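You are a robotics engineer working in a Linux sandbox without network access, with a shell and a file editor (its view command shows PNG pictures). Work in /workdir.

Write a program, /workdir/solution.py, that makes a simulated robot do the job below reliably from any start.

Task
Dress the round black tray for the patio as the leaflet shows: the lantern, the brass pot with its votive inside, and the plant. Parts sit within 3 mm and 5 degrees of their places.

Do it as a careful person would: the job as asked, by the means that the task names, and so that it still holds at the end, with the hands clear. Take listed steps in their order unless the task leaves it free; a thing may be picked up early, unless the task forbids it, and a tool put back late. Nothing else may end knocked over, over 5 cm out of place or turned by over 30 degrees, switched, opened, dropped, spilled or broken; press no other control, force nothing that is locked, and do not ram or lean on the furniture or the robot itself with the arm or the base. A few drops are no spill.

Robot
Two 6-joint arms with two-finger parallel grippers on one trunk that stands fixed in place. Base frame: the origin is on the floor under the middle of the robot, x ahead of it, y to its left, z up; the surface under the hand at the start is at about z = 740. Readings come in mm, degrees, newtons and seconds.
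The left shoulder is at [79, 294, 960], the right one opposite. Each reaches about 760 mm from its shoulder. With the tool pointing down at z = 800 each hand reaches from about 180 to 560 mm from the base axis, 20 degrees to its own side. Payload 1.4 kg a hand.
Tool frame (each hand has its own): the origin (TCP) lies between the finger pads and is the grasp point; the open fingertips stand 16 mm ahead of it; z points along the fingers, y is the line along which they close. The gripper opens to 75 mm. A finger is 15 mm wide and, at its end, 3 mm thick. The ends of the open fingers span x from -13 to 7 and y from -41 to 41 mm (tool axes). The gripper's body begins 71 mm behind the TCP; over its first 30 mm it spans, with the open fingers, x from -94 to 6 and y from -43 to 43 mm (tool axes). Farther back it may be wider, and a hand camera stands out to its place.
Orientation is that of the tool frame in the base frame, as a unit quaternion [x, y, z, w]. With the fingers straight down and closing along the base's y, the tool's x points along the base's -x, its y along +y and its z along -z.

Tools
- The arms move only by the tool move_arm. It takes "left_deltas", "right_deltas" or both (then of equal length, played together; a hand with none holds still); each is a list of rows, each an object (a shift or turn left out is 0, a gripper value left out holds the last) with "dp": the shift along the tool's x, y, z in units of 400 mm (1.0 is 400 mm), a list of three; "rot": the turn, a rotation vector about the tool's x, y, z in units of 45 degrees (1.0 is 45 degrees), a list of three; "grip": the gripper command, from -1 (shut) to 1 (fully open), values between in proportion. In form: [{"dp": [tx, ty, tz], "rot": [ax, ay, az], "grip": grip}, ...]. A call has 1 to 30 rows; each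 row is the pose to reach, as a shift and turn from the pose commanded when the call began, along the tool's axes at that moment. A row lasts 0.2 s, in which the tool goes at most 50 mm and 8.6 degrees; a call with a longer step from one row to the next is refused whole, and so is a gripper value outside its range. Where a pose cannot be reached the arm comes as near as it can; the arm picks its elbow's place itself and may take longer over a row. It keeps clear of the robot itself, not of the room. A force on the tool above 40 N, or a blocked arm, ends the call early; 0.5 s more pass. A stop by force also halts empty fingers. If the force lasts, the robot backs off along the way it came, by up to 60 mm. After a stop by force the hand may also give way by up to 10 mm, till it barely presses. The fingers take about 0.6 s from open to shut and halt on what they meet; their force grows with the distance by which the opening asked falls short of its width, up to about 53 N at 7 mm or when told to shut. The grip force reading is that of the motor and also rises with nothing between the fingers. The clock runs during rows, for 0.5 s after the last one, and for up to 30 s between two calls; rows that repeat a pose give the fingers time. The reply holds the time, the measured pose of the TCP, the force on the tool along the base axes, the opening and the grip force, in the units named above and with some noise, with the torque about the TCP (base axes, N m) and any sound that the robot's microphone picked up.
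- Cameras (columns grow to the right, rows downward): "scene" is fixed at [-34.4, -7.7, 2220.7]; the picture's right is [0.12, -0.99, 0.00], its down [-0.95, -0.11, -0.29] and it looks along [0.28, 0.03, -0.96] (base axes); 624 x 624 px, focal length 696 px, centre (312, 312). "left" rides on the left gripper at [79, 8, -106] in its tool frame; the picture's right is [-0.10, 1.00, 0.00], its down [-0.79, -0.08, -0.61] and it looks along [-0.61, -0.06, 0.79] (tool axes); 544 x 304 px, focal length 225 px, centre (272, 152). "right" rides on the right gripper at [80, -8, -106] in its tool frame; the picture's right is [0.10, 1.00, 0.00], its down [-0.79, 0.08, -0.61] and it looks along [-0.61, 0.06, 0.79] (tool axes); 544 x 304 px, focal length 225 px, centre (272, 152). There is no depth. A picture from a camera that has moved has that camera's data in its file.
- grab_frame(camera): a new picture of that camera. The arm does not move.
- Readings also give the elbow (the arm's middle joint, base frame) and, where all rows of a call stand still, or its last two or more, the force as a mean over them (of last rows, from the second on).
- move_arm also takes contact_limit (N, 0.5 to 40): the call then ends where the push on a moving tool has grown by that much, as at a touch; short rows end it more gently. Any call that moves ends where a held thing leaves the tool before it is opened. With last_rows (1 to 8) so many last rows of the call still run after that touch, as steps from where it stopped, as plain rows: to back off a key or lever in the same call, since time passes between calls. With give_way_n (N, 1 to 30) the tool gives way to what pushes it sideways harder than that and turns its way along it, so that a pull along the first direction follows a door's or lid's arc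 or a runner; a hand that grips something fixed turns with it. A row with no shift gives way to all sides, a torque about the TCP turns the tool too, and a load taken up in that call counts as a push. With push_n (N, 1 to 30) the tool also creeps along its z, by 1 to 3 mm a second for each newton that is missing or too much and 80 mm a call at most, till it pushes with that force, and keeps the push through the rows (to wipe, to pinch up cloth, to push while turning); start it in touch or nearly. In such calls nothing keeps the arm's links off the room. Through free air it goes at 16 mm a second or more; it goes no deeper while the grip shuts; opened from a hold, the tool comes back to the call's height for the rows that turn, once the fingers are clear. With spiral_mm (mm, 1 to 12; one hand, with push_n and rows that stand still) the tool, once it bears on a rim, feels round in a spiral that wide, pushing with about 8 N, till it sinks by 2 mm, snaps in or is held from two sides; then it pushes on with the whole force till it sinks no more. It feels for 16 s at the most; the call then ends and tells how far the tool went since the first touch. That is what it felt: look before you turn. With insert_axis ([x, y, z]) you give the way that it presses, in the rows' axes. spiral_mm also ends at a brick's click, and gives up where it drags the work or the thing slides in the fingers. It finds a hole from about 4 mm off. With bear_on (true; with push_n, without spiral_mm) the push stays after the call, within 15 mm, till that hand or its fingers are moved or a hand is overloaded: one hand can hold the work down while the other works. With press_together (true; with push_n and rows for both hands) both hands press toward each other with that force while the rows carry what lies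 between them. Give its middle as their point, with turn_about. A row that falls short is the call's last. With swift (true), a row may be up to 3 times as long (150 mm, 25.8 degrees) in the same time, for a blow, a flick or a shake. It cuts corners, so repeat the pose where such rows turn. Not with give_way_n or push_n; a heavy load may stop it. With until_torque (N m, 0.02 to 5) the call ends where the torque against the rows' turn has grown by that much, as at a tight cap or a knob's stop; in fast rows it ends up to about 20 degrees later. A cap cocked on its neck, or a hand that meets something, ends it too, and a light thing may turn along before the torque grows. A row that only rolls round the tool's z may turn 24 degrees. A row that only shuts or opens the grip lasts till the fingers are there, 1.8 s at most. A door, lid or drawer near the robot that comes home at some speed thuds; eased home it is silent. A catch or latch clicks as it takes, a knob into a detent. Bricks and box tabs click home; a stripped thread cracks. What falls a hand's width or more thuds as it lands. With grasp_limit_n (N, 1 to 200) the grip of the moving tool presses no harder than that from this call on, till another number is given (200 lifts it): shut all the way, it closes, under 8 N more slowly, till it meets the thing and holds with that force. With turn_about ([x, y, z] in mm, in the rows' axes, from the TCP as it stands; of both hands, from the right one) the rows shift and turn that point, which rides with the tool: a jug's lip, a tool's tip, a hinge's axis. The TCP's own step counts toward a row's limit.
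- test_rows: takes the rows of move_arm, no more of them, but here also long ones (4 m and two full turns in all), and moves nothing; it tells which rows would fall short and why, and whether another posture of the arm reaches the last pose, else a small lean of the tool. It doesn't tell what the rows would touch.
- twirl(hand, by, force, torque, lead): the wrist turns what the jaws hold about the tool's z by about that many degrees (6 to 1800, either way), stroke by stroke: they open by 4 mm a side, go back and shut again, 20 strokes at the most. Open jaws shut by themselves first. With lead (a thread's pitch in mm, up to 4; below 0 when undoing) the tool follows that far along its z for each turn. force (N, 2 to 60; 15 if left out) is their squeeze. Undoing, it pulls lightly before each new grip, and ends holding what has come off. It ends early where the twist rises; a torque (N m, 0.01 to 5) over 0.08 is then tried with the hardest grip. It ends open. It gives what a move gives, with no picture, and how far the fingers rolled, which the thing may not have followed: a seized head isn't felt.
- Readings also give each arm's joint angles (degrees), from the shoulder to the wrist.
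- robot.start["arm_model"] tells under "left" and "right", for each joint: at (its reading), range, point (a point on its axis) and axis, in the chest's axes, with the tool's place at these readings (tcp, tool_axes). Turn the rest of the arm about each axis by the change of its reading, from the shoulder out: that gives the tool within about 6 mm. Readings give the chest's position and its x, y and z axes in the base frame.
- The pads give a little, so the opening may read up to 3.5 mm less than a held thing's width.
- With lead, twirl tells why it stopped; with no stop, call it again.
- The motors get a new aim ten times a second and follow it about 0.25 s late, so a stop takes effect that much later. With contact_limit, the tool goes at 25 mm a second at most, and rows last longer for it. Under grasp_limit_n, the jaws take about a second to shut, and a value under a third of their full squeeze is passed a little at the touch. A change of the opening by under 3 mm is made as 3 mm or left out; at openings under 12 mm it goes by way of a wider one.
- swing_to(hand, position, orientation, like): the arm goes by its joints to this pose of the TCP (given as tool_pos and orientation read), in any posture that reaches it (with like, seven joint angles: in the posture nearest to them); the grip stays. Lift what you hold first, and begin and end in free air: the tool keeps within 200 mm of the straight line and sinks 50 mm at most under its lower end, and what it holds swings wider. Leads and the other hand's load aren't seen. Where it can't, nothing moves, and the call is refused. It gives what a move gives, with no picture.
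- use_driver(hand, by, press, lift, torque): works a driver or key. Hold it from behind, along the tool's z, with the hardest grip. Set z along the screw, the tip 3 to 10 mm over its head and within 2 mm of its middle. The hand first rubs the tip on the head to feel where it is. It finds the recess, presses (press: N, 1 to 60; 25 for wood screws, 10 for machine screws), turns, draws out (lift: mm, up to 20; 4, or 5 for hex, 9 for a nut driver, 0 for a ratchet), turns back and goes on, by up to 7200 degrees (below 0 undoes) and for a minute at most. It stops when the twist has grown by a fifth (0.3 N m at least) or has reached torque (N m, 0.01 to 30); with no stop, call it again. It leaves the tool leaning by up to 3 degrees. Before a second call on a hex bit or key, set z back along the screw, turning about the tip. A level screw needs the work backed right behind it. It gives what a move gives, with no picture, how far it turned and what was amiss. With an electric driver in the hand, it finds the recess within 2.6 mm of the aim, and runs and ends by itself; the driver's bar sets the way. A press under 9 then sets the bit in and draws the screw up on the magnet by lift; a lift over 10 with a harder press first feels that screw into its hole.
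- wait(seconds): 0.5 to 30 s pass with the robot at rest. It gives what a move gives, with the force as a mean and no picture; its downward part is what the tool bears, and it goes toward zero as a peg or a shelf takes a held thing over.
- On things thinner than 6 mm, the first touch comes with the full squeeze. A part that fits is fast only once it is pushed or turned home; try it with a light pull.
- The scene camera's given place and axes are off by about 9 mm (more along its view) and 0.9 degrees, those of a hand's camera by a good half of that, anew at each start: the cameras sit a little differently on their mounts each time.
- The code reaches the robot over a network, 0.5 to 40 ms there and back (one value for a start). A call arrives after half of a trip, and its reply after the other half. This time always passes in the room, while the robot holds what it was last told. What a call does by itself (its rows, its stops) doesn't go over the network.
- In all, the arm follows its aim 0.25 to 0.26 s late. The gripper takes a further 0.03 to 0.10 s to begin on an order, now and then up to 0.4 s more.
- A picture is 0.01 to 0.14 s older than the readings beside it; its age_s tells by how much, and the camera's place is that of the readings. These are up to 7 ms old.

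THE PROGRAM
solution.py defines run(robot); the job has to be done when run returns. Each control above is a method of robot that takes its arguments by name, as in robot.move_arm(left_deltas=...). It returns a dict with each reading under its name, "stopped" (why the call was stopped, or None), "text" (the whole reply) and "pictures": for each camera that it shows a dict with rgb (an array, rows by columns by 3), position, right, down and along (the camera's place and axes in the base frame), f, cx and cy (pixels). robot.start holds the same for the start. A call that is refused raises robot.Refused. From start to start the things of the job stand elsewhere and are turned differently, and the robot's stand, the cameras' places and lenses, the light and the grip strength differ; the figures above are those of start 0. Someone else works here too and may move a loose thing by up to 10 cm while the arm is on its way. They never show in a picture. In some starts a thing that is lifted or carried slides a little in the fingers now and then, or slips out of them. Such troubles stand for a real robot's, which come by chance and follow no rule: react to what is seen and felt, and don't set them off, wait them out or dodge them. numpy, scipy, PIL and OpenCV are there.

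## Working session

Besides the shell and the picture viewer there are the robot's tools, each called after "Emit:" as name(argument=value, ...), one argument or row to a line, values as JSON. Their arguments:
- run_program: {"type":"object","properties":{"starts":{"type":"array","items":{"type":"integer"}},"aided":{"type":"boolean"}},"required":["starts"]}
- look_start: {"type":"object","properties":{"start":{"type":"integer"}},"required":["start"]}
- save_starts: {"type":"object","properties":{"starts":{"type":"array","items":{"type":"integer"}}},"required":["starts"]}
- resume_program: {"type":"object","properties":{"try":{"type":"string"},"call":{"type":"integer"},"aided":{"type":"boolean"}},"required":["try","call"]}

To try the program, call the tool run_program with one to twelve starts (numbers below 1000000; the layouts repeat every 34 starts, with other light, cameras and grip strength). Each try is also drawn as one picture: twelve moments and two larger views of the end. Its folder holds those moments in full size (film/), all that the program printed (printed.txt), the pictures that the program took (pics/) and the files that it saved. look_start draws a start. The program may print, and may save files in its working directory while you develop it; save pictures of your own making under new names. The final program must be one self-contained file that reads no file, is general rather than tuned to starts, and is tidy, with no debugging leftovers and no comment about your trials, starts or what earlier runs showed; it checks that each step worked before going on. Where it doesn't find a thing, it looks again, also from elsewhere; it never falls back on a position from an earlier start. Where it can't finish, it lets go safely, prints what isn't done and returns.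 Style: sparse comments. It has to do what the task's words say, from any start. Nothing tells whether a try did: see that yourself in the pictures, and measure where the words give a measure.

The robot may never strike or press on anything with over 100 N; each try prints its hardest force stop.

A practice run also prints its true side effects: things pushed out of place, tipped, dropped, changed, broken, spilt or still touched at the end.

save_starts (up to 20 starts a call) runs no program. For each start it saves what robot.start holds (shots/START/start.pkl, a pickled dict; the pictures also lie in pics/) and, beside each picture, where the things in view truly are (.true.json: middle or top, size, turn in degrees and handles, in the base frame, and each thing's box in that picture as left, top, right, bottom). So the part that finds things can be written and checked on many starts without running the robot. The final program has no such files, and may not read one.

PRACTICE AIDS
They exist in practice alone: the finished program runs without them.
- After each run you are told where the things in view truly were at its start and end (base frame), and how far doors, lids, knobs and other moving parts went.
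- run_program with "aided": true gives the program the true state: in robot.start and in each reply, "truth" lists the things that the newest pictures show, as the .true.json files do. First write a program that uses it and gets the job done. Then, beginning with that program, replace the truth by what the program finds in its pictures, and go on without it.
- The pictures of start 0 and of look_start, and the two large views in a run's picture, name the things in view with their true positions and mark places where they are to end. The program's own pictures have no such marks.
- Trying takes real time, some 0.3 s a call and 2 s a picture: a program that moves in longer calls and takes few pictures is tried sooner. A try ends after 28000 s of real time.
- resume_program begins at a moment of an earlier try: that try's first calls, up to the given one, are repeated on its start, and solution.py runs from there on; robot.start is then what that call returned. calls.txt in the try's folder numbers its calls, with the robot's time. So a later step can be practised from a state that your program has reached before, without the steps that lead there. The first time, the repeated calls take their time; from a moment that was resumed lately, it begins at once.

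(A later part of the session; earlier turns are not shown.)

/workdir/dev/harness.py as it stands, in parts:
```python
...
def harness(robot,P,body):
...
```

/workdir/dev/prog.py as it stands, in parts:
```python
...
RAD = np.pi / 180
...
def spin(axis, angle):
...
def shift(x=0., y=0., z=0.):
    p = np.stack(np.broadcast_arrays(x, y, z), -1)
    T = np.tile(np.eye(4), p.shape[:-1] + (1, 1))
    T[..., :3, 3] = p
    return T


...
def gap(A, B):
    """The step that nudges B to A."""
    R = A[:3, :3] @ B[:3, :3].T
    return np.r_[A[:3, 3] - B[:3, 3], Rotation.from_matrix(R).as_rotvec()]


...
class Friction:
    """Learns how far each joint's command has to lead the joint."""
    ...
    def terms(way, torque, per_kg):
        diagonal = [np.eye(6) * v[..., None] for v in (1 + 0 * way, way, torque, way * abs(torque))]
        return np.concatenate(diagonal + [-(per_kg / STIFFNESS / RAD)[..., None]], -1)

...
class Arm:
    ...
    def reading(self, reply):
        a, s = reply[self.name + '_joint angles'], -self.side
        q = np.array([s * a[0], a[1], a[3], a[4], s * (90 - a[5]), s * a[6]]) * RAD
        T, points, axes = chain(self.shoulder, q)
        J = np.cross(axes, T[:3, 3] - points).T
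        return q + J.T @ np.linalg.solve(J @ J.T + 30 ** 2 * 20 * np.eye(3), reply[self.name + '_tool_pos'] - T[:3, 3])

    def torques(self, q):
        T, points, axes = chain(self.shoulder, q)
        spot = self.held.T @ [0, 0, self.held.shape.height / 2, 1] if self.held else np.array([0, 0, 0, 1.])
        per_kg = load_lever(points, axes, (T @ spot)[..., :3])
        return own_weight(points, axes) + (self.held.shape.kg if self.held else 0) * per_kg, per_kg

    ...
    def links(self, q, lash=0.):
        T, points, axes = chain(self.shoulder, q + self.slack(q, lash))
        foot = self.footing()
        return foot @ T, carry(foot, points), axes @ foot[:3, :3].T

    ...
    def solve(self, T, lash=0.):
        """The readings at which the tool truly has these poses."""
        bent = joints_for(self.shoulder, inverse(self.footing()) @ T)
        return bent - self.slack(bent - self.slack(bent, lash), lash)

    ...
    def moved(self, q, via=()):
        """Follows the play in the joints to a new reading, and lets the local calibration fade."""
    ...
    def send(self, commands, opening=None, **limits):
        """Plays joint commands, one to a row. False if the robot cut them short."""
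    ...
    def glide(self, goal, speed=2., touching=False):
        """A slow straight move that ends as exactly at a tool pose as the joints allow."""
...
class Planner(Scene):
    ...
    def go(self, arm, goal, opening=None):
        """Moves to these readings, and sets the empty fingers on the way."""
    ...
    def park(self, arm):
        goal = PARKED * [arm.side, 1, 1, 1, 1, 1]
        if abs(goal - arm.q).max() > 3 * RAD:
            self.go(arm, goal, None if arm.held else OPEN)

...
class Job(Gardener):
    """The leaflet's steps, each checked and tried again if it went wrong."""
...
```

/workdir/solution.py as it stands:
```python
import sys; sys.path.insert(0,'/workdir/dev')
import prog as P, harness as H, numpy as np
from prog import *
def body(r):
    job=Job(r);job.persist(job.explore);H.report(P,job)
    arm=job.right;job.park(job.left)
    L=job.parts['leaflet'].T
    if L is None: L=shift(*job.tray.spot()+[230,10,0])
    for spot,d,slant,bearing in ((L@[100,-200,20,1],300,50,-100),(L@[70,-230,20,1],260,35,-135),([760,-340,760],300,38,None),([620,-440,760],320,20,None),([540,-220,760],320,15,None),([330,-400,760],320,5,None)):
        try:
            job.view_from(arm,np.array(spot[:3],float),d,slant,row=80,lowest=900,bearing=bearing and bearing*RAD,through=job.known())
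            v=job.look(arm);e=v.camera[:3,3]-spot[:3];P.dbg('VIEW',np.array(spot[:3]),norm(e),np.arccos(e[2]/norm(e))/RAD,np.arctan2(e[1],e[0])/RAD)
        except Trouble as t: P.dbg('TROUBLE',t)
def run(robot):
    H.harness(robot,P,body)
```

```bash
cd /workdir && cat build.py ed.py lg.sh dev/hooks.py dev/harness.py dev/full.py 2>/dev/null; ls dev; cat tab.py | head -40
```

```text
import ast,glob,re,sys
def source(): return ''.join(open(f).read() for f in sorted(glob.glob('/workdir/src/*.py')))
def dev():
    s=source();open('/workdir/dev/prog.py','w').write(s+'\n\n'+open('/workdir/dev/hooks.py').read())
def clean():
    s=source();lines=s.split('\n');drop=set();put={}
    def isdbg(n): return isinstance(n,ast.Expr) and isinstance(n.value,ast.Call) and getattr(n.value.func,'id','').startswith('dbg') or lines[n.lineno-1].endswith('# dbg')
    for node in ast.walk(ast.parse(s)):
        for field in ('body','orelse','finalbody'):
            body=getattr(node,field,None)
            if isinstance(body,list) and body:
                bad=[n for n in body if isdbg(n)]
                for n in bad: drop|=set(range(n.lineno-1,n.end_lineno))
                if len(bad)==len(body): put[body[0].lineno-1]=' '*body[0].col_offset+'continue'
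                if isinstance(node,ast.ExceptHandler) and node.name and not any(isinstance(x,ast.Name) and x.id==node.name for n in body if n not in bad for x in ast.walk(n)):
                    put[node.lineno-1]=lines[node.lineno-1].replace(' as '+node.name,'')
    out='\n'.join(put.get(k,l) for k,l in enumerate(lines) if k not in drop or k in put)
    assert 'dbg' not in out,[l for l in out.split('\n') if 'dbg' in l]
    compile(out,'solution.py','exec')
    return out
if __name__=='__main__':
    dev();open('/workdir/dev/final.py','w').write(clean())
    if 'final' in sys.argv: open('/workdir/solution.py','w').write(clean())
    if 'dev' in sys.argv: open('/workdir/solution.py','w').write(open('/workdir/dev/full.py').read())
def sub(f,a,b):
    import glob
    f=glob.glob(f'/workdir/src/{f}_*.py')[0] if len(f)==1 else f
    s=open(f).read();assert s.count(a)==1,(f,s.count(a),a);open(f,'w').write(s.replace(a,b))
#!/bin/bash
# lg.sh run [pattern] [width] [from] [to]
grep -v "^    \[" $(ls -d runs/$1* | head -1)/log.txt | awk -F'[][]' -v a=${4:-0} -v b=${5:-99999} '($2+0>=a && $2+0<=b) || $0 !~ /^\[/' | grep -E "${2:-gripped|placed|TROUBLE|moved|CUT|Error|END|no way|rearr}" | cut -c1-${3:-190}
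# dev hooks: logging + overlays
import pickle as _pk, os as _os, sys as _sys, time as _time
np.set_printoptions(precision=2,suppress=True,linewidth=220)
class DBG: out=_sys.stdout; level=1; n=0; draw=True; dir='.'; call=0; truth=[]; snaps={}; snap=False
_NAMES={id(s):n for n,s in SHAPES.items()}
def _shape(n): return SHAPES[n]
Shape.__reduce__=lambda s:(_shape,(_NAMES[id(s)],))
_HOLDS=[*HOLDS.values(),BY_LEAVES,BY_STEM]
def _hold(k): return _HOLDS[k]
Hold.__reduce__=lambda s:(_hold,(_HOLDS.index(s),))
def dbg(*a,level=1):
    if level<=DBG.level or DBG.out is not _sys.stdout: print(('' if level==1 else '    ')+f'[{DBG.call}]',*[round(float(x),2) if isinstance(x,(float,np.floating)) else x for x in a],file=DBG.out,flush=True)
def overlay(job,view,z=2):
    im=cv2.resize(view.rgb,None,fx=z,fy=z,interpolation=cv2.INTER_CUBIC);cam=view.camera
    for t in job.known():
        f=view.fits.get(t);T=inverse(cam)@t.pose()
        if f is None: continue
        col=(0,255,0) if f.match>.45 else (255,0,0)
        for p,d in zip(pixels(carry(T,f.edges[:,:3])),f.d): cv2.circle(im,tuple(((p+.5)*z*8-4).astype(int)),5,col if abs(d)<.9 else (255,0,255),-1,cv2.LINE_AA,3)
    return im
def dbg_view(job,view,when,first=()):
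    if when=='before':
        DBG.n+=1
        if DBG.snap:
            r=job.robot;job.robot=None;DBG.snaps[DBG.call]=_pk.dumps((job,view.arm,first));job.robot=r
        return
    dbg('look',DBG.n,view.arm.name,' '.join(f"{t.name[:3]}{t.name[-1]}:{f.count}/{f.match*100:.0f}" for t,f in view.fits.items() if f))
    o=''
    for t in first:
        if t.T is None: continue
        c=(t.pose()@[0,0,t.shape.height/2,1])[:3];m=[x for x in DBG.truth if x['name'].endswith(t.name)]
        if m: x=min(m,key=lambda x:norm(c-x['centre']));o+=f" | {t.name} true {np.array(x['centre']).astype(int)} t{x['tilt']} y{x['yaw']:.0f} err {np.round(c-x['centre'],1)} t{t.tilt()/RAD:.1f}"
    if o: dbg('   ',o)
    if DBG.draw: cv2.imwrite(f'{DBG.dir}/v{DBG.call:03d}.jpg',overlay(job,view)[...,::-1],[1,85])
import sys,pickle,traceback,time,os,json
import numpy as np,cv2
class Proxy:
    def __init__(s,robot,DBG):
        s.r=robot;s.start=robot.start;s.Refused=robot.Refused;s.log=[('start',{},robot.start)];s.D=DBG;s.seen=[];s.note(robot.start)
    def note(s,r):
        new=r.get('truth') or []
        s.seen=[t for t in s.seen if not any(t['name']==x['name'] and ('sprig' != t['name'][-5:] or np.linalg.norm(np.subtract(t['centre'],x['centre']))<25) for x in new)]+list(new)
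        s.D.truth=s.seen
    def __getattr__(s,n):
        if n.startswith('__'): raise AttributeError(n)
        def f(**k):
            r=getattr(s.r,n)(**k);s.D.call+=1;s.log.append((n,k,r))
            if n=='grab_frame': s.note(r)
            return r
        return f
def snapshot(job,name):
    r=job.robot;job.robot=None;pickle.dump(job,open(name,'wb'));job.robot=r
def harness(robot,P,body):
    P.DBG.out=open('log.txt','w');P.DBG.snap=True;P.DBG.snaps={};P.DBG.call=P.DBG.n=0;r=Proxy(robot,P.DBG);t=time.process_time()
    try: body(r)
    except Exception:
        print(traceback.format_exc()[-600:]);P.dbg(traceback.format_exc())
    P.dbg('END cpu',time.process_time()-t,'calls',P.DBG.call)
    for n,k,x in r.log:
        for p in x.get('pictures',{}).values(): p['png']=cv2.imencode('.png',p.pop('rgb'))[1] if 'rgb' in p else p.get('png')
    pickle.dump(r.log,open('log.pkl','wb'));pickle.dump(P.DBG.snaps,open('snaps.pkl','wb'))
def report(P,job,truth=None):
    truth=truth or P.DBG.truth
    for t in job.known():
        c=(t.pose()@[0,0,t.shape.height/2,1])[:3] if t.name!='leaflet' else (t.pose()@[96,0,132,1])[:3]
        m=[x for x in truth if x['name'].endswith(t.name)]
        if m:
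            x=min(m,key=lambda x:np.linalg.norm(c-x['centre']));z=t.pose()[:3,2]
            yaw=np.arctan2(z[1],z[0]) if t.name=='sprig' else np.arctan2(*t.pose()[1::-1,0])
            P.dbg('REP',t.name,c,'err',c-x['centre'],'tilt',t.tilt()/P.RAD,x['tilt'],'yaw',yaw/P.RAD,x['yaw'])
    P.dbg('unknown',[t.name for t in [*job.parts.values(),*job.sprigs] if t.T is None])
class Replay:
    """replays a logged run, as long as the calls are of the same kind"""
    class Refused(Exception): pass
    def __init__(s,d): s.log=pickle.load(open(d+'/log.pkl','rb'));s.start=s.log[0][2];s.k=0
    def __getattr__(s,n):
        if n.startswith('__'): raise AttributeError(n)
        def f(**k):
            s.k+=1;assert s.log[s.k][0]==n,(s.k,n);return s.log[s.k][2]
        return f
def load(P,r,run,call):
    job=pickle.load(open(f'/workdir/runs/{run}/job{call}.pkl','rb'));job.robot=r;P.DBG.call=call
    for t in [*job.parts.values(),*job.sprigs]: t.shape=P.SHAPES[t.name]
    fresh=object.__new__(P.Job);r0=pickle.load(open(f'/workdir/shots/0/start.pkl','rb'))
    class R: start=r0
    fresh.__init__(R)
    for k,v in vars(fresh).items():
        if not hasattr(job,k): setattr(job,k,v)
    for a,b in zip([*job.arms,*job.parts.values(),*job.sprigs],[*fresh.arms,*fresh.parts.values(),*fresh.sprigs]):
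        for k,v in vars(b).items():
            if not hasattr(a,k): setattr(a,k,v)
    for n,s in fresh.seats.items(): s.host=job.parts[s.host.name];job.seats[n]=s
    return job

def rgb_of(log,call,name):
    return cv2.imdecode(log[call][2]['pictures'][name]['png'],cv2.IMREAD_COLOR)
class Past:
    """the job as it was when a call's picture had just been taken"""
    def __init__(s,run):
        import glob
        d=sorted(glob.glob(f'/workdir/runs/{run}*'))[0];s.log=pickle.load(open(d+'/log.pkl','rb'));s.snaps=pickle.load(open(d+'/snaps.pkl','rb'));s.dir=d
    def at(s,call):
        job,arm,first=pickle.loads(s.snaps[call]);pic=dict(s.log[call][2]['pictures'][arm.name]);pic['rgb']=rgb_of(s.log,call,arm.name)
        class R:
            def grab_frame(_,camera): return {'pictures':{camera:pic}}
        job.robot=R();return job,arm,first
import sys; sys.path.insert(0,'/workdir/dev')
import prog as P, harness as H
def run(robot):
    H.harness(robot,P,P.run)
E.pkl
__pycache__
base.py
exp_explore.py
exp_plant.py
expl.py
fake.py
final.py
fit0.py
full.py
harness.py
hooks.py
kin.py
ov.py
plot.py
prog.py
import json,pickle,numpy as np
for i in range(40):
    s=pickle.load(open(f'shots/{i}/start.pkl','rb'))
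    T={}
    for c in ['scene','left','right']:
        for t in json.load(open(f'shots/{i}/pics/000_{c}.true.json'))['things']:
            T[(t['name'],tuple(t['centre']))]=t
    p=s['pictures']['scene']
    o=f"{i} cam{np.round(p['position']).astype(int).tolist()} f{p['f']:.0f} "
    sh={'round tray':'T','lantern base':'B','battery candle':'C','lattice sleeve':'S','lantern lid':'LL','brass pot':'P','scented votive':'V','pot lid':'PL','round planter':'R','sprig block':'K','tray leaflet':'F','boxwood sprig':'s'}
    for (n,c),t in T.items():
        o+=f"{sh.get(n,n)}({c[0]:.0f},{c[1]:.0f}"+(f",{t['foot_top_z'][0]:.0f}" if n=='round tray' else '')+(f",{c[2]:.0f},t{t['tilt']}" if n=='boxwood sprig' and (t['tilt']!=90) else '')+(f",{t['yaw']:.0f}°" if n in('round tray','tray leaflet','boxwood sprig') else '')+") "
    print(o)
```

View /workdir/start0/pics/000_scene.png

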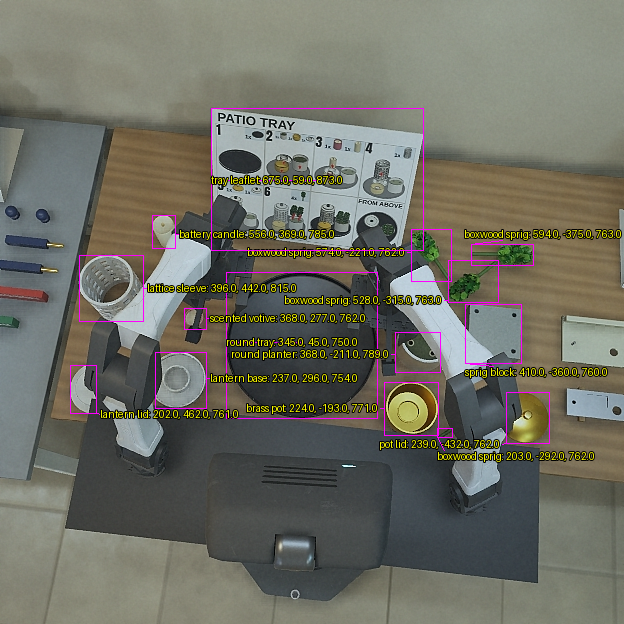

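```bash
cd /workdir && python tab.py | cut -d' ' -f1,6- | head -34 | cut -c1-330
```

```text
0 T(345,45,740,-90°) B(237,296) C(556,369) S(396,442) LL(202,462) P(224,-193) V(368,277) PL(239,-432) R(368,-211) s(594,-375,6°) s(574,-221,127°) s(203,-292,39°) s(528,-315,-135°) K(410,-360) F(675,59,-91°) 
1 T(443,54,740,-91°) B(298,307) C(500,277) S(545,404) LL(286,465) P(299,-192) V(427,396) PL(300,-413) R(691,-277) s(446,-246,108°) s(536,-154,-86°) s(430,-465,116°) s(656,-466,-140°) face panel(330,-620) panel rest(330,-620) K(460,-360) 
2 T(338,-26,740,0°) B(239,254) C(402,330) S(569,349) LL(283,460) P(244,-311) V(376,192) PL(209,-465) R(405,-260) s(568,-281,34°) s(532,-402,-136°) s(334,-510,1°) s(529,-506,-91°) K(410,-410) F(672,-2,-89°) 
3 T(431,102,740,-91°) B(423,347) C(538,384) S(488,506) LL(315,521) P(326,-154) V(649,435) PL(312,-298) R(493,-151) s(773,-304,23°) s(671,-107,765,t89,164°) s(468,-412,-97°) s(326,-405,-15°) face panel(380,-570) panel rest(380,-570) K(510,-310) 
4 T(474,-41,740,-95°) B(351,216) C(460,206) S(662,261) LL(365,397) P(301,-309) V(491,280) PL(332,-474) R(490,-305) s(515,-485,-47°) s(632,-304,-153°) s(690,-458,174°) s(628,-519,-17°) K(507,-465) 
5 T(433,91,740,-90°) B(356,339) C(496,315) S(576,528) LL(351,501) P(367,-156) V(565,300) PL(349,-294) R(505,-160) s(743,-167,40°) s(664,-319,-68°) s(361,-408,43°) s(612,-155,4°) K(510,-310) 
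6 T(351,7,740,-88°) B(275,256) C(359,456) S(425,356) LL(219,402) P(215,-257) V(541,225) PL(253,-406) R(416,-257) s(300,-510,46°) s(518,-344,51°) s(230,-521,-149°) s(570,-478,104°) K(410,-410) day plate(385,620) time plate(320,645) 
7 T(406,144,740,-90°) B(303,437) C(463,392) S(458,547) LL(311,607) P(284,-117) V(661,447) PL(295,-260) R(446,-103) s(642,-126,-122°) s(590,-331,170°) s(318,-370,126°) s(610,-240,-130°) face panel(330,-520) panel rest(330,-520) K(460,-260) 
8 T(347,86,740,-92°) B(265,358) C(425,308) S(447,462) LL(272,527) P(230,-182) V(553,561) PL(254,-366) R(405,-160) s(536,-118,27°) s(534,-339,-142°) s(565,-233,-107°) s(390,-443,-82°) K(404,-342) face panel(280,-570) panel rest(280,-570) 
9 T(418,31,740,-90°) B(364,282) C(469,245) S(668,427) LL(399,444) P(370,-222) V(551,299) PL(306,-354) R(501,-223) s(512,-451,78°) s(352,-455,113°) s(733,-309,13°) s(648,-251,-107°) face panel(380,-620) panel rest(380,-620) letterbox hatch(520,-620) 
10 T(464,-11,740,-89°) B(399,237) C(572,282) S(503,423) LL(336,417) P(307,-270) V(579,199) PL(363,-401) R(478,-264) s(765,-230,105°) s(649,-483,104°) s(637,-265,-155°) s(375,-508,-63°) face panel(380,-670) panel rest(380,-670) K(510,-410) 
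11 T(359,-62,740,-88°) B(237,196) C(434,166) S(512,330) LL(341,339) P(270,-310) V(514,151) PL(242,-459) R(405,-310) s(503,-260,17°) s(738,-259,-55°) s(575,-555,-171°) s(466,-558,64°) face panel(280,-720) panel rest(280,-720) K(410,-460) 
12 T(439,154,740,-86°) B(363,412) C(638,525) S(517,521) LL(327,562) P(325,-109) V(553,368) PL(311,-250) R(491,-116) s(699,-191,-112°) s(377,-375,69°) s(423,-280,169°) s(712,-95,-81°) face panel(380,-520) panel rest(380,-520) K(510,-260) 
13 T(389,90,740,-97°) B(288,352) C(407,317) S(528,412) LL(338,507) P(282,-158) V(599,519) PL(313,-382) R(455,-160) s(624,-167,118°) s(416,-230,779,t69,-107°) s(630,-297,177°) s(558,-374,-3°) face panel(330,-570) panel rest(330,-570) time plate(370,745) 
14 T(414,1,740,-2°) B(285,253) C(407,310) S(619,394) LL(255,411) P(310,-253) V(453,223) PL(293,-404) R(463,-254) s(356,-513,91°) s(703,-391,59°) s(749,-158,152°) s(733,-255,-29°) face panel(330,-670) panel rest(330,-670) K(431,-399) 
15 T(367,38,740,-93°) B(241,297) C(364,468) S(467,366) LL(253,464) P(261,-212) V(358,275) PL(233,-349) R(405,-210) s(253,-466,-132°) s(639,-348,27°) s(514,-265,-36°) s(414,-444,-74°) face panel(280,-620) panel rest(280,-620) letterbox hatch(420,-620) 
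16 T(445,45,740,-90°) B(358,301) C(493,256) S(643,416) LL(336,447) P(331,-191) V(490,343) PL(340,-366) R(499,-214) s(525,-385,-29°) s(653,-201,-143°) s(629,-466,-89°) s(649,-317,53°) face panel(380,-620) panel rest(380,-620) K(510,-360) 
17 T(362,92,740,2°) B(285,334) C(468,586) S(491,465) LL(291,482) P(233,-153) V(393,323) PL(252,-383) R(405,-160) s(304,-263,-71°) s(558,-167,-112°) s(474,-402,-92°) s(548,-307,-168°) face panel(280,-570) letterbox hatch(420,-570) panel rest(280,-570) 
18 T(434,48,740,-179°) B(312,295) C(488,313) S(526,473) LL(293,465) P(293,-237) V(587,313) PL(330,-366) R(439,-212) s(336,-465,-62°) s(429,-453,46°) s(591,-205,-177°) s(587,-332,-65°) K(460,-360) 
19 T(376,137,740,-88°) B(227,402) C(364,399) S(416,578) LL(233,547) P(226,-106) V(444,401) PL(251,-259) R(405,-110) s(531,-283,-30°) s(438,-219,815,t2,-94°) s(624,-121,125°) s(434,-372,-86°) face panel(280,-520) panel rest(280,-520) letterbox hatch(420,-520) 
20 T(362,-13,740,-90°) B(286,244) C(425,198) S(529,418) LL(249,397) P(265,-280) V(499,267) PL(227,-450) R(405,-260) s(354,-507,-58°) s(502,-205,170°) s(628,-366,22°) s(550,-493,-90°) K(410,-410) F(677,6,-84°) 
21 T(445,45,740,-90°) B(378,304) C(532,360) S(512,475) LL(359,450) P(343,-228) V(663,330) PL(310,-430) R(479,-211) s(465,-445,51°) s(700,-225,-14°) s(753,-401,26°) s(670,-452,16°) face panel(380,-620) panel rest(380,-620) K(510,-360) 
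22 T(395,95,740,-90°) B(282,351) C(408,333) S(529,444) LL(304,525) P(269,-139) V(538,335) PL(286,-390) R(459,-160) s(281,-273,97°) s(672,-179,-113°) s(446,-416,-95°) s(641,-351,98°) face panel(330,-570) panel rest(330,-570) letterbox hatch(470,-570) 
23 T(463,62,740,-90°) B(364,303) C(544,335) S(526,452) LL(373,442) P(341,-204) V(474,274) PL(325,-348) R(496,-187) s(466,-466,83°) s(782,-289,43°) s(354,-462,-47°) s(591,-344,169°) face panel(380,-620) panel rest(380,-620) K(506,-347) 
24 T(384,57,740,-89°) B(249,302) C(475,307) S(602,412) LL(253,459) P(215,-229) V(401,430) PL(250,-401) R(495,-202) s(392,-274,-94°) s(641,-327,-54°) s(379,-463,-106°) s(386,-193,35°) K(410,-360) letterbox hatch(420,-620) face panel(280,-620) 
25 T(324,-47,740,-88°) B(245,200) C(499,273) S(385,223) LL(238,359) P(250,-309) V(509,378) PL(244,-523) R(398,-311) s(509,-538,91°) s(601,-423,-64°) s(389,-559,44°) s(507,-294,-129°) F(612,-21,-88°) K(410,-460) 
26 T(436,6,740,-91°) B(356,259) C(529,212) S(537,422) LL(265,407) P(292,-253) V(487,287) PL(292,-486) R(455,-260) s(349,-365,10°) s(681,-311,-120°) s(623,-439,-102°) s(432,-521,-116°) face panel(330,-670) panel rest(330,-670) K(460,-410) 
27 T(338,-65,740,-89°) B(260,207) C(397,214) S(486,364) LL(281,355) P(224,-340) V(444,143) PL(224,-482) R(405,-310) s(413,-504,138°) s(439,-416,815,t4,-77°) s(551,-335,-31°) s(586,-531,-40°) K(407,-466) face panel(280,-720) panel rest(280,-720) 
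28 T(364,39,740,-86°) B(277,305) C(489,311) S(402,455) LL(215,443) P(222,-235) V(409,339) PL(220,-398) R(405,-218) s(544,-339,-97°) s(344,-442,-106°) s(445,-473,100°) s(641,-186,-136°) K(418,-353) face panel(280,-620) panel rest(280,-620) 
29 T(324,-9,740,-92°) B(224,245) C(335,305) S(498,379) LL(216,413) P(228,-260) V(519,199) PL(244,-399) R(382,-265) s(269,-519,-110°) s(524,-414,158°) s(493,-207,-174°) s(450,-450,815,t0,-90°) K(410,-410) F(698,6,-94°) 
30 T(345,45,740,-90°) B(212,311) C(497,429) S(403,307) LL(286,472) P(227,-211) V(553,293) PL(222,-348) R(371,-214) s(344,-355,-32°) s(453,-321,815,t3,-90°) s(386,-467,-55°) s(641,-369,-53°) K(410,-360) F(680,-6,-85°) 
31 T(395,145,740,-90°) B(292,409) C(462,368) S(519,515) LL(314,568) P(303,-122) V(548,399) PL(304,-293) R(453,-120) s(598,-325,-4°) s(636,-223,-135°) s(686,-138,-162°) s(552,-445,10°) face panel(330,-520) panel rest(330,-520) letterbox hatch(470,-520) 
32 T(437,-22,740,92°) B(316,235) C(448,211) S(618,359) LL(324,409) P(293,-275) V(572,194) PL(286,-408) R(452,-271) s(559,-469,-143°) s(700,-347,-56°) s(421,-489,156°) s(280,-508,139°) K(439,-443) F(746,-18,-89°) 
33 T(443,87,740,-91°) B(293,337) C(598,406) S(472,511) LL(278,498) P(283,-163) V(424,315) PL(266,-301) R(450,-167) s(676,-183,162°) s(442,-418,121°) s(420,-263,93°) s(626,-139,-44°) face panel(330,-570) panel rest(330,-570) K(460,-310) 
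```

```bash
cd /workdir && ./lg.sh 018_start1 "placed|TROUBLE|moved|CUT|Error|END|no way|rearr|over" 130 | head -150
```

```text
[54] over planter [-1.87 -0.52 13.87] 0.51
[56] over planter [-2.13 -0.7   2.76] 0.5
[58] over planter [-0.12  0.38 -0.63] 0.12
[63] over planter [-0.59 -1.04 -0.02] 0.25
[63] over planter [-0.57 -1.05 -0.02] 0.13
[63] placed planter
[81] over pot [-0.62 -0.85 13.44] 0.1
[83] over pot [-1.62 -1.65  2.72] 0.19
[85] over pot [ 0.41 -0.17  0.05] 0.12
[90] over pot [ 0.23 -0.51  0.27] 0.12
[90] over pot [ 0.23 -0.49  0.21] 0.07
[90] placed pot
[96] TROUBLE the lantern base is not where it was
[122] over lantern base [-1.78  1.34 12.07] 0.64
[124] over lantern base [-2.39  1.28  1.39] 0.58
[126] over lantern base [-1.96  1.23  1.05] 0.46
[128] over lantern base [-0.84  0.67  3.42] 0.26
[130] over lantern base [-0.21  0.33  0.49] 0.02
[135] over lantern base [-0.3  0.3  1. ] 0.16
[135] over lantern base [-0.27  0.28  0.79] 0.08
[135] placed lantern base
[155] moved votive 0.17 0.64 [ 0.53 -4.84 -5.9   0.78 -2.15  2.51]
[155] over votive [-8.5   4.02 20.84] 1.94
[157] over votive [-5.83  2.41 14.98] 1.91
[159] over votive [-6.    2.59 15.44] 1.77
[161] over votive [-6.23  2.85 15.45] 1.58
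[163] over votive [-6.31  2.9  15.72] 1.62
[165] over votive [-6.17  2.73 15.78] 1.53
[167] over votive [-6.21  3.08 16.18] 1.56
[169] over votive [-6.36  3.01 16.42] 1.47
[171] over votive [-6.41  3.12 16.71] 1.44
[173] over votive [-6.41  3.13 16.94] 1.46
[175] over votive [-6.08  3.06 16.79] 1.43
[177] over votive [-6.32  3.07 17.21] 1.46
[179] over votive [-6.43  3.12 17.37] 1.46
[181] over votive [-6.47  3.1  17.53] 1.42
[183] over votive [-6.49  3.01 17.56] 1.31
[185] over votive [-6.32  2.92 17.45] 1.36
[187] over votive [-6.47  3.   17.84] 1.41
[189] over votive [-6.51  3.05 17.92] 1.42
[191] over votive [-6.6   3.09 17.97] 1.33
[193] over votive [-6.6   3.05 18.08] 1.31
[195] over votive [-6.34  2.97 17.97] 1.14
[197] moved pot 0.47 0.9 [ 0.06  0.37  0.75  0.05 -1.1   1.02]
[197] over votive [-8.1   3.72 18.46] 1.2
[199] over votive [-5.78  2.19 18.88] 1.33
[201] over votive [-6.37  2.51 18.95] 1.32
[203] over votive [-6.75  2.74 19.12] 1.46
[205] over votive [-6.87  3.01 19.05] 1.64
[207] over votive [-7.25  3.46 19.69] 1.92
[209] over votive [-7.31  3.58 19.81] 1.92
[211] over votive [-7.53  3.65 20.01] 2.0
[213] over votive [-7.65  3.68 20.09] 1.86
[215] over votive [-7.07  3.34 19.76] 2.04
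[217] over votive [-6.76  3.01 20.19] 2.36
[219] over votive [-6.89  3.11 20.09] 2.34
[221] over votive [-6.75  2.89 19.93] 1.98
[223] over votive [-6.75  2.75 19.92] 1.72
[225] over votive [-5.36  2.09 19.35] 1.3
[225] TROUBLE the votive does not go into its place
[227] moved votive 0.29 0.63 [ 0.56  1.75 14.3  -4.19 -5.95  7.55]
[249] over votive [-0.98  0.76 21.76] 0.63
[251] over votive [ 0.31  0.18 12.12] 0.49
[253] over votive [-0.54  0.01  2.64] 0.46
[255] moved pot 0.33 0.94 [-0.15  0.65  1.63  0.16  0.87 -0.72]
[255] over votive [-0.73  0.1   2.71] 1.84
[258] over votive [-0.85  0.59  4.18] 4.16
[258] TROUBLE the votive is not in its place
[264] moved votive 0.39 0.83 [-1.67  0.02 -2.91 -1.42  1.67 -0.26]
[278] over votive [-1.83 -2.99 17.53] 0.38
[280] over votive [ 1.19  1.56 11.33] 0.63
[282] over votive [-1.   -0.42 10.6 ] 0.26
[284] over votive [-1.31 -1.02  2.57] 0.1
[286] over votive [-0.95 -0.59  2.67] 0.22
[289] over votive [-0.85 -0.96  2.16] 0.38
[289] over votive [-0.46 -0.34  1.26] 0.17
[289] placed votive
[306] moved lantern base 0.34 0.72 [-1.08  1.52  2.17  0.11 -0.83  1.13]
[306] moved candle 0.49 0.97 [ -1.06 -19.2   15.91  -2.61   5.71  -4.81]
[308] over candle [-0.3   0.61 34.11] 0.82
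[310] over candle [-0.15 -0.72 23.9 ] 0.55
[312] over candle [ 0.99 -0.54  2.71] 0.17
[314] over candle [ 0.12 -0.26 -1.12] 0.29
[317] over candle [ 0.29 -0.3  -0.89] 0.78
[317] over candle [-0.28  0.13 -0.59] 0.13
[317] placed candle
[333] moved sleeve 0.28 0.93 [-0.57 -4.73  3.63 -0.86  0.16 -0.5 ]
[335] over sleeve [ 0.26 -3.05 24.36] 0.16
[337] over sleeve [ 0.57 -0.16 13.97] 0.09
[339] over sleeve [ 0.68  0.55 -1.07] 0.31
[342] over sleeve [ 0.75  0.56 -1.16] 0.33
[342] over sleeve [ 0.45  0.62 -0.83] 0.13
[342] placed sleeve
[361] over pot lid [-2.01 -0.72 19.75] 0.24
[363] over pot lid [-2.42 -1.96  6.68] 0.59
[365] over pot lid [ 0.96  1.01 14.62] 0.22
[367] over pot lid [-0.61 -0.86 11.84] 0.15
[369] over pot lid [-0.34  0.02  3.82] 0.07
[371] over pot lid [-0.34 -0.1   1.04] 1.78
[374] over pot lid [0.33 0.84 1.55] 0.39
[374] over pot lid [0.45 0.97 1.03] 0.15
[374] placed pot lid
[394] over lantern lid [-0.64  0.68 19.69] 0.18
[396] over lantern lid [-1.67  0.98  8.46] 0.5
[398] over lantern lid [ 3.47 -1.36 13.99] 1.0
[400] over lantern lid [ 1.01 -0.16 13.16] 0.35
[402] over lantern lid [-0.18  0.36  0.6 ] 0.37
[405] over lantern lid [-0.15  0.35 -0.3 ] 0.47
[405] over lantern lid [-0.17  0.34 -0.23] 0.19
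[405] placed lantern lid
[410] rearrange 0.23 False
[450] over sprig [ 7.77  4.48 64.8 ] 0.66
[452] over sprig [ 7.67  4.39 64.59] 0.51
[454] over sprig [ 7.63  4.35 64.36] 0.46
[456] over sprig [ 6.82  5.07 49.6 ] 0.89
[458] over sprig [ 0.74  1.52 41.05] 0.39
[460] over sprig [ 1.    1.26 38.44] 0.74
[462] over sprig [-0.77 -0.27 36.77] 0.05
[464] over sprig [ 1.37  0.2  26.45] 0.32
[466] over sprig [ 1.51  0.19 14.94] 0.14
[471] over sprig [ 0. -0.  0.] 0.0
[471] placed sprig
[475] rearrange 0.84 False
[517] over sprig [ 6.9  -7.11 61.7 ] 3.32
[519] over sprig [ 6.89 -7.05 61.78] 3.53
[521] over sprig [ 7.06 -6.75 61.57] 3.62
[523] over sprig [ 4.52 -6.42 46.54] 0.99
[525] over sprig [ 1.45 -0.03 40.46] 0.53
[527] over sprig [ 0.01  1.11 37.44] 0.51
[529] over sprig [-0.29  0.04 36.5 ] 0.11
[531] over sprig [ 0.76 -0.1  25.55] 0.32
[533] over sprig [ 0.81 -0.36 14.74] 0.55
[538] over sprig [-0.    0.01  0.01] 0.0
[538] placed sprig
[542] rearrange 3.3 False
[581] TROUBLE the left camera finds no place to look from
[607] TROUBLE the left camera finds no place to look from
[633] TROUBLE the left camera finds no place to look from
[659] TROUBLE the left camera finds no place to look from
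[687] over sprig [-4.31  4.88 70.61] 0.29
[689] over sprig [-4.4   4.81 70.68] 0.15
[691] over sprig [-4.64  4.78 70.75] 0.06
[693] over sprig [-5.37  6.56 47.26] 0.52
[695] over sprig [-1.82  1.83 39.81] 0.24
[697] over sprig [-0.36  0.47 37.17] 0.14
[699] over sprig [ 0.14  0.75 26.01] 0.1
[701] over sprig [-0.35  0.2  12.75] 0.11
[705] over sprig [-0.  0.  0.] 0.0
[705] placed sprig
[709] rearrange 6.36 True
```

```bash
cd /workdir && grep -E "play|over" runs/018_start1/log.txt | awk -F'[][]' '($2+0>=350 && $2+0<=402)' | cut -c1-170; cat t43.py | head -50
```

```text
    [350] play r 8 q [-26.01  14.19 138.44  14.14   3.29  -2.4 ] err [-0.05  0.01  0.07  0.1  -0.02 -0.02] way [-1  1  1 -1  0  1]
    [355] play r 10 q [-25.89   9.71 136.42  20.31   3.41  -2.4 ] err [-0.02  0.14  0.06 -0.08  0.1  -0.09] way [ 0 -1 -1  1  0  0]
    [358] play r 56 q [48.75 54.73 45.84 68.63  3.08  2.3 ] err [ 0.09 -0.46  0.62 -0.22  0.55  0.17] way [ 1 -1  1 -1  1  1]
    [360] play r 15 q [48.9  55.   49.51 64.82  2.7   2.1 ] err [ 0.05  0.24  0.01  0.14  0.2  -0.11] way [ 1  1  1 -1 -1 -1]
[361] over pot lid [-2.01 -0.72 19.75] 0.24
    [362] play r 9 q [48.86 55.63 51.29 62.86  2.49  2.2 ] err [ 0.05  0.23  0.27 -0.13  0.02  0.09] way [ 0  1  1 -1 -1  0]
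[363] over pot lid [-2.42 -1.96  6.68] 0.59
    [364] play r 6 q [48.84 55.51 49.59 63.79  2.31  2.1 ] err [ 0.06  0.22 -1.21  0.67 -0.04 -0.01] way [ 0  0 -1  1 -1  0]
[365] over pot lid [ 0.96  1.01 14.62] 0.22
    [366] play r 5 q [48.56 54.73 51.55 62.54  2.59  2.2 ] err [-0.14 -0.39  0.52 -0.31  0.04  0.11] way [-1 -1  1 -1  1  0]
[367] over pot lid [-0.61 -0.86 11.84] 0.15
    [368] play r 12 q [48.67 55.07 53.1  60.71  2.69  2.2 ] err [ 0.13 -0.61 -0.04  0.25 -0.02  0.07] way [ 0  1  1 -1  1  0]
[369] over pot lid [-0.34  0.02  3.82] 0.07
    [370] play r 7 q [48.7  54.99 53.9  60.11  2.4   2.2 ] err [ 0.07 -0.32 -0.48  0.69 -0.17  0.06] way [ 0  1  1 -1 -1  0]
[371] over pot lid [-0.34 -0.1   1.04] 1.78
    [373] play r 8 q [48.79 54.38 48.01 66.03  2.6   2.1 ] err [ 0.    0.03 -0.43  0.15  0.09 -0.09] way [ 0 -1 -1  1  0  0]
[374] over pot lid [0.33 0.84 1.55] 0.39
[374] over pot lid [0.45 0.97 1.03] 0.15
    [376] play r 36 q [-71.94  -4.93  95.2   79.72  -0.23  -0.21] err [ 0.06  0.07  0.2  -0.28 -0.23 -0.21] way [-1  1 -1  1 -1  1]
    [377] play l 12 q [ 44.26  23.34 103.59  54.96 -11.62  -2.1 ] err [ 0.18  0.29  0.02 -0.26 -0.22  0.13] way [-1  1 -1 -1 -1  1]
    [379] play l 13 q [ 34.17   3.3  140.37  14.98   4.28 -12.41] err [-0.23  0.08 -0.13  0.12 -0.12 -0.33] way [-1 -1  1 -1  1 -1]
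    [381] play l 8 q [ 34.53   7.31 142.52   8.71   4.52 -11.89] err [ 0.18  0.03 -0.21  0.03  0.03  0.03] way [ 1  1  1 -1  1  1]
    [383] play l 8 q [ 34.48  11.38 144.33   2.63   4.29 -11.8 ] err [-0.18  0.07  0.03 -0.38 -0.03  0.02] way [ 1  1  1 -1 -1  1]
    [388] play l 10 q [ 34.28   6.71 142.41  10.1    4.49 -11.9 ] err [-0.01  0.49  0.07  0.4   0.02  0.07] way [ 0 -1 -1  1  0  0]
    [391] play l 44 q [-23.68  43.54  46.78  69.21   3.31 -10.7 ] err [ 0.09 -0.17  0.68  0.2  -0.09 -0.  ] way [-1  1 -1  1 -1  1]
    [393] play l 12 q [-23.92  42.97  50.6   65.72   3.39 -10.7 ] err [ 0.06  0.33 -0.55  0.66  0.19 -0.09] way [-1 -1  1 -1  0  0]
[394] over lantern lid [-0.64  0.68 19.69] 0.18
    [395] play l 9 q [-23.9   42.6   53.61  63.51   3.4  -10.7 ] err [ 0.06  0.13  0.08  0.41  0.06 -0.06] way [ 0 -1  1 -1  0  0]
[396] over lantern lid [-1.67  0.98  8.46] 0.5
    [397] play l 5 q [-23.93  42.52  52.68  63.07   3.39 -10.8 ] err [ 0.03 -0.01 -0.56 -0.25  0.01 -0.17] way [ 0 -1 -1 -1  0  0]
[398] over lantern lid [ 3.47 -1.36 13.99] 1.0
    [399] play l 5 q [-23.9   42.8   52.49  63.89   3.3  -10.6 ] err [ 0.05 -0.12 -0.21 -0.01 -0.02  0.07] way [ 0  1 -1  1 -1  1]
[400] over lantern lid [ 1.01 -0.16 13.16] 0.35
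    [401] play l 13 q [-23.94  41.85  56.79  60.52   3.39 -10.7 ] err [-0.04 -0.52  0.49 -0.25  0.19 -0.01] way [ 0 -1  1 -1  0 -1]
[402] over lantern lid [-0.18  0.36  0.6 ] 0.37
import sys,pickle;sys.path.insert(0,'/workdir/dev')
from prog import *
run=sys.argv[1]
log=pickle.load(open(f'runs/{run}/log.pkl','rb'))
def rd(r,n):
    a,s=r[n+'_joint angles'],(-1 if n=='left' else 1)
    return np.array([s*a[0],a[1],a[3],a[4],s*(90-a[5]),s*a[6]])*RAD
out=[]
for n in ('left','right'):
    sh=np.array([60,300*(1 if n=='left' else -1),960.])
    C=chain(sh,rd(log[0][2],n))[0]
    for c,(f,k,r) in enumerate(log):
        if f=='move_arm' and r['stopped'] and len(sys.argv)>5: C=chain(sh,rd(r,n))[0]
        if f!='move_arm' or n+'_deltas' not in k: continue
        row=k[n+'_deltas'][-1];C=C@pose(turn(np.array(row['rot'])*45*RAD),np.array(row['dp'])*400)
        q=rd(r,n);T,p,ax=chain(sh,q)
        if r['stopped'] or any('out of reach' in x for x in r): C=T
        u=joints_for(sh,C)
        J=np.c_[np.cross(ax,T[:3,3]-p)/1000,ax]
        tau=-J@np.r_[r[n+'_contact_force'],r[n+'_ft_torque']]
        out.append((n,c,q/RAD,(u-q)/RAD,tau))
L=np.array([o[3] for o in out]);Tq=np.array([o[4] for o in out]);ok=np.isfinite(L).all(1)
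for j in range(6):
    p=np.polyfit(Tq[ok,j],L[ok,j],1);print(j,p,np.median(abs(np.polyval(p,Tq[ok,j])-L[ok,j])))
for n,c,q,l,t in out:
    if n==sys.argv[2] and int(sys.argv[3])<=c<=int(sys.argv[4]): print(c,q.round(),'lead',l.round(1),'tau/k',(t/STIFFNESS/RAD).round(1))
```

```bash
cd /workdir && cat > dev/exp_land.py <<'EOF'
import sys; sys.path.insert(0,'/workdir/dev')
import prog as P, harness as H, pickle, numpy as np
from prog import *
def body(r):
    job=Job(r);out=[];rng=np.random.default_rng(1)
    arm=job.right
    job.park(job.left)
    for spot in ([340,60,935],[400,-120,935]):
        b=np.arctan2(spot[1]+300,spot[0]-60)
        T=shift(*spot)@spin(Z,b)@spin(Y,np.pi-15*RAD)
        job.go(arm,arm.solve(shift(z=15)@T))
        for k in range(2):
            arm.glide(T);arm.glide(shift(z=12)@T)
        x=arm.friction.x.copy()
        def cmds(path):
            path=np.vstack([arm.q,path]);steps=np.diff(path,axis=0)
            way=np.sign(steps)*(abs(steps).sum(0)>.08*RAD);way=np.vstack([way[:1],way])
            for k in range(1,len(way)): way[k]=np.where(abs(steps[k-1])>.003*RAD,way[k],way[k-1])
            return path+Friction.terms(way,*arm.torques(path))@x*RAD,way[-1]
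        def run(u):
            arm.send(u);arm.moved(arm.reading(arm.reply))
        for strat in ('slow','mid','fast','step','hop','dither'):
            for k in range(7):
                G=shift(*rng.normal(size=3)*[1,1,1])@T;g=arm.solve(G)
                up=arm.solve(shift(*rng.normal(size=3)*[1,1,1]+[0,0,10])@G)
                u,_=cmds(np.linspace(arm.q,up,4)[1:]);run(np.vstack([u,u[-1:]]))
                q0=arm.q
                if strat in('slow','mid','fast','step'):
                    n={'slow':9,'mid':4,'fast':2,'step':1}[strat]
                    u,way=cmds(np.linspace(arm.q,g,n+1)[1:])
                    if strat=='step': u=u[1:]
                    u=np.vstack([u,u[-1:]])
                elif strat=='hop':
                    d=np.sign(g-arm.solve(shift(z=10)@G));d[[0,4,5]]=1
                    pre=g-d*np.maximum(abs(g-up),.7*RAD)
                    u,way=cmds(np.array([pre,pre,pre,(pre+g)/2,g]));u=np.vstack([u,u[-1:]])
                else:
                    lead=Friction.terms(np.ones(6),*arm.torques(g))@x*RAD;mid=Friction.terms(np.zeros(6),*arm.torques(g))@x*RAD
                    amp=lead-mid;u0,way=cmds(np.linspace(arm.q,g,3)[1:]);way=way*0
                    u=np.vstack([u0]+[g+mid+amp*a*(-1)**i for i,a in enumerate(np.linspace(2.2,.9,12))]+[g+mid]*2)
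                run(u)
                out.append((tuple(spot),strat,q0,g,arm.q,way,u[-1],gap(arm.links(arm.q)[0],G)))
    pickle.dump(out,open('land.pkl','wb'))
def run(robot): H.harness(robot,P,body)
EOF
python build.py && cp dev/exp_land.py solution.py
```

```text
(no output)
```

Emit:
run_program(
  starts=[0,2],
)

```text
start 0: the program ran to its end; ended at 131 s after 78 calls; force stops 0; side effects: none; picture: runs/020_start0/film.png
truly, at the start (base frame, mm): round tray middle [345.0, 45.0, 750.0], turned -90.0 degrees; lantern base middle [237.0, 296.0, 754.0], turned -89.0 degrees; battery candle middle [556.0, 369.0, 785.0], turned -37.0 degrees; lattice sleeve middle [396.0, 442.0, 815.0], turned -142.0 degrees; lantern lid middle [202.0, 462.0, 761.0], turned -90.0 degrees; brass pot middle [224.0, -193.0, 771.0], turned 2.0 degrees; scented votive middle [368.0, 277.0, 762.0], turned 28.0 degrees; pot lid middle [239.0, -432.0, 762.0], turned -163.0 degrees; round planter middle [368.0, -211.0, 789.0], turned -21.0 degrees; boxwood sprig middle [594.0, -375.0, 763.0], turned 6.0 degrees; boxwood sprig middle [574.0, -221.0, 762.0], turned 127.0 degrees; boxwood sprig middle [203.0, -292.0, 762.0], turned 39.0 degrees; boxwood sprig middle [528.0, -315.0, 763.0], turned -135.0 degrees; sprig block middle [410.0, -360.0, 760.0], turned -90.0 degrees; tray leaflet middle [675.0, 59.0, 873.0], turned -91.0 degrees
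truly, at the end (base frame, mm): round tray middle [345.0, 45.0, 750.0], turned -90.0 degrees; lantern base middle [237.0, 296.0, 754.0], turned -89.0 degrees; battery candle middle [556.0, 369.0, 785.0], turned -37.0 degrees; lattice sleeve middle [396.0, 442.0, 815.0], turned -142.0 degrees; lantern lid middle [202.0, 462.0, 761.0], turned -90.0 degrees; brass pot middle [224.0, -193.0, 771.0], turned 2.0 degrees; scented votive middle [368.0, 277.0, 762.0], turned 28.0 degrees; pot lid middle [239.0, -432.0, 762.0], turned -163.0 degrees; round planter middle [368.0, -211.0, 789.0], turned -21.0 degrees; boxwood sprig middle [594.0, -375.0, 763.0], turned 6.0 degrees; boxwood sprig middle [574.0, -221.0, 762.0], turned 127.0 degrees; boxwood sprig middle [203.0, -292.0, 762.0], turned 39.0 degrees; boxwood sprig middle [528.0, -315.0, 763.0], turned -135.0 degrees; tray leaflet middle [675.0, 59.0, 873.0], turned -91.0 degrees; time plate middle [320.0, 695.0, 758.0], turned -90.0 degrees; day plate middle [385.0, 670.0, 758.0], turned -90.0 degrees
ed"])
Refused: row 4 steps farther than a row can; nothing moved

The above exception was the direct cause of the following exception:

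Traceback (most recent call last):
  File "/workdir/dev/harness.py", line 21, in harness
    try: body(r)
         ~~~~^^^
  File "solution.py", line 41, in body
    run(u)
    ~~~^^^
  File "solution.py", line 21, in run
    arm.send(u);arm.moved(arm.reading(arm.reply))
    ~~~~~~~~^^^
  File "/workdir/dev/prog.py", line 535, in send
    raise Trouble(f'a move of the {self.name} arm was refused') from refusal
prog.Trouble: a move of the right arm was refused

start 2: the program ran to its end; ended at 135 s after 78 calls; force stops 0; side effects: none; picture: runs/020_start2/film.png
truly, at the start (base frame, mm): round tray middle [338.0, -26.0, 750.0], turned 0.0 degrees; lantern base middle [239.0, 254.0, 754.0], turned -97.0 degrees; battery candle middle [402.0, 330.0, 785.0], turned -40.0 degrees; lattice sleeve middle [569.0, 349.0, 815.0], turned -143.0 degrees; lantern lid middle [283.0, 460.0, 761.0], turned -152.0 degrees; brass pot middle [244.0, -311.0, 771.0], turned 26.0 degrees; scented votive middle [376.0, 192.0, 762.0], turned 18.0 degrees; pot lid middle [209.0, -465.0, 762.0], turned -172.0 degrees; round planter middle [405.0, -260.0, 789.0], turned -90.0 degrees; boxwood sprig middle [568.0, -281.0, 762.0], turned 34.0 degrees; boxwood sprig middle [532.0, -402.0, 762.0], turned -136.0 degrees; boxwood sprig middle [334.0, -510.0, 763.0], turned 1.0 degrees; boxwood sprig middle [529.0, -506.0, 762.0], turned -91.0 degrees; sprig block middle [410.0, -410.0, 760.0], turned -90.0 degrees; tray leaflet middle [672.0, -2.0, 873.0], turned -89.0 degrees
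truly, at the end (base frame, mm): round tray middle [338.0, -26.0, 750.0], turned 0.0 degrees; lantern base middle [239.0, 254.0, 754.0], turned -97.0 degrees; battery candle middle [402.0, 330.0, 785.0], turned -40.0 degrees; lattice sleeve middle [569.0, 349.0, 815.0], turned -143.0 degrees; lantern lid middle [283.0, 460.0, 761.0], turned -152.0 degrees; brass pot middle [244.0, -311.0, 771.0], turned 26.0 degrees; scented votive middle [376.0, 192.0, 762.0], turned 18.0 degrees; pot lid middle [209.0, -465.0, 762.0], turned -172.0 degrees; round planter middle [405.0, -260.0, 789.0], turned -90.0 degrees; boxwood sprig middle [568.0, -281.0, 762.0], turned 34.0 degrees; boxwood sprig middle [532.0, -402.0, 762.0], turned -136.0 degrees; boxwood sprig middle [334.0, -510.0, 763.0], turned 1.0 degrees; boxwood sprig middle [529.0, -506.0, 762.0], turned -91.0 degrees; time plate middle [320.0, 645.0, 758.0], turned -90.0 degrees; tray leaflet middle [672.0, -2.0, 873.0], turned -89.0 degrees; day plate middle [385.0, 620.0, 758.0], turned -90.0 degrees
ed"])
Refused: row 4 steps farther than a row can; nothing moved

The above exception was the direct cause of the following exception:

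Traceback (most recent call last):
  File "/workdir/dev/harness.py", line 21, in harness
    try: body(r)
         ~~~~^^^
  File "solution.py", line 41, in body
    run(u)
    ~~~^^^
  File "solution.py", line 21, in run
    arm.send(u);arm.moved(arm.reading(arm.reply))
    ~~~~~~~~^^^
  File "/workdir/dev/prog.py", line 535, in send
    raise Trouble(f'a move of the {self.name} arm was refused') from refusal
prog.Trouble: a move of the right arm was refused
```

```bash
cd /workdir && python - <<'EOF'
s=open('dev/exp_land.py').read()
s=s.replace("amp=lead-mid;","amp=(lead-mid)*[1,1,-1,.8,1,1];")
s=s.replace("u=np.vstack([u0]+[g+mid+amp*a*(-1)**i for i,a in enumerate(np.linspace(2.2,.9,12))]+[g+mid]*2)","u=np.vstack([u0]+[g+mid+amp*a*(-1)**(i//2) for i,a in enumerate(np.linspace(1.7,.9,20))]+[g+mid]*2)")
s=s.replace("    pickle.dump(out,open('land.pkl','wb'))","                pickle.dump(out,open('land.pkl','wb'))")
open('dev/exp_land.py','w').write(s)
EOF
cp dev/exp_land.py solution.py
```

```text
(no output)
```

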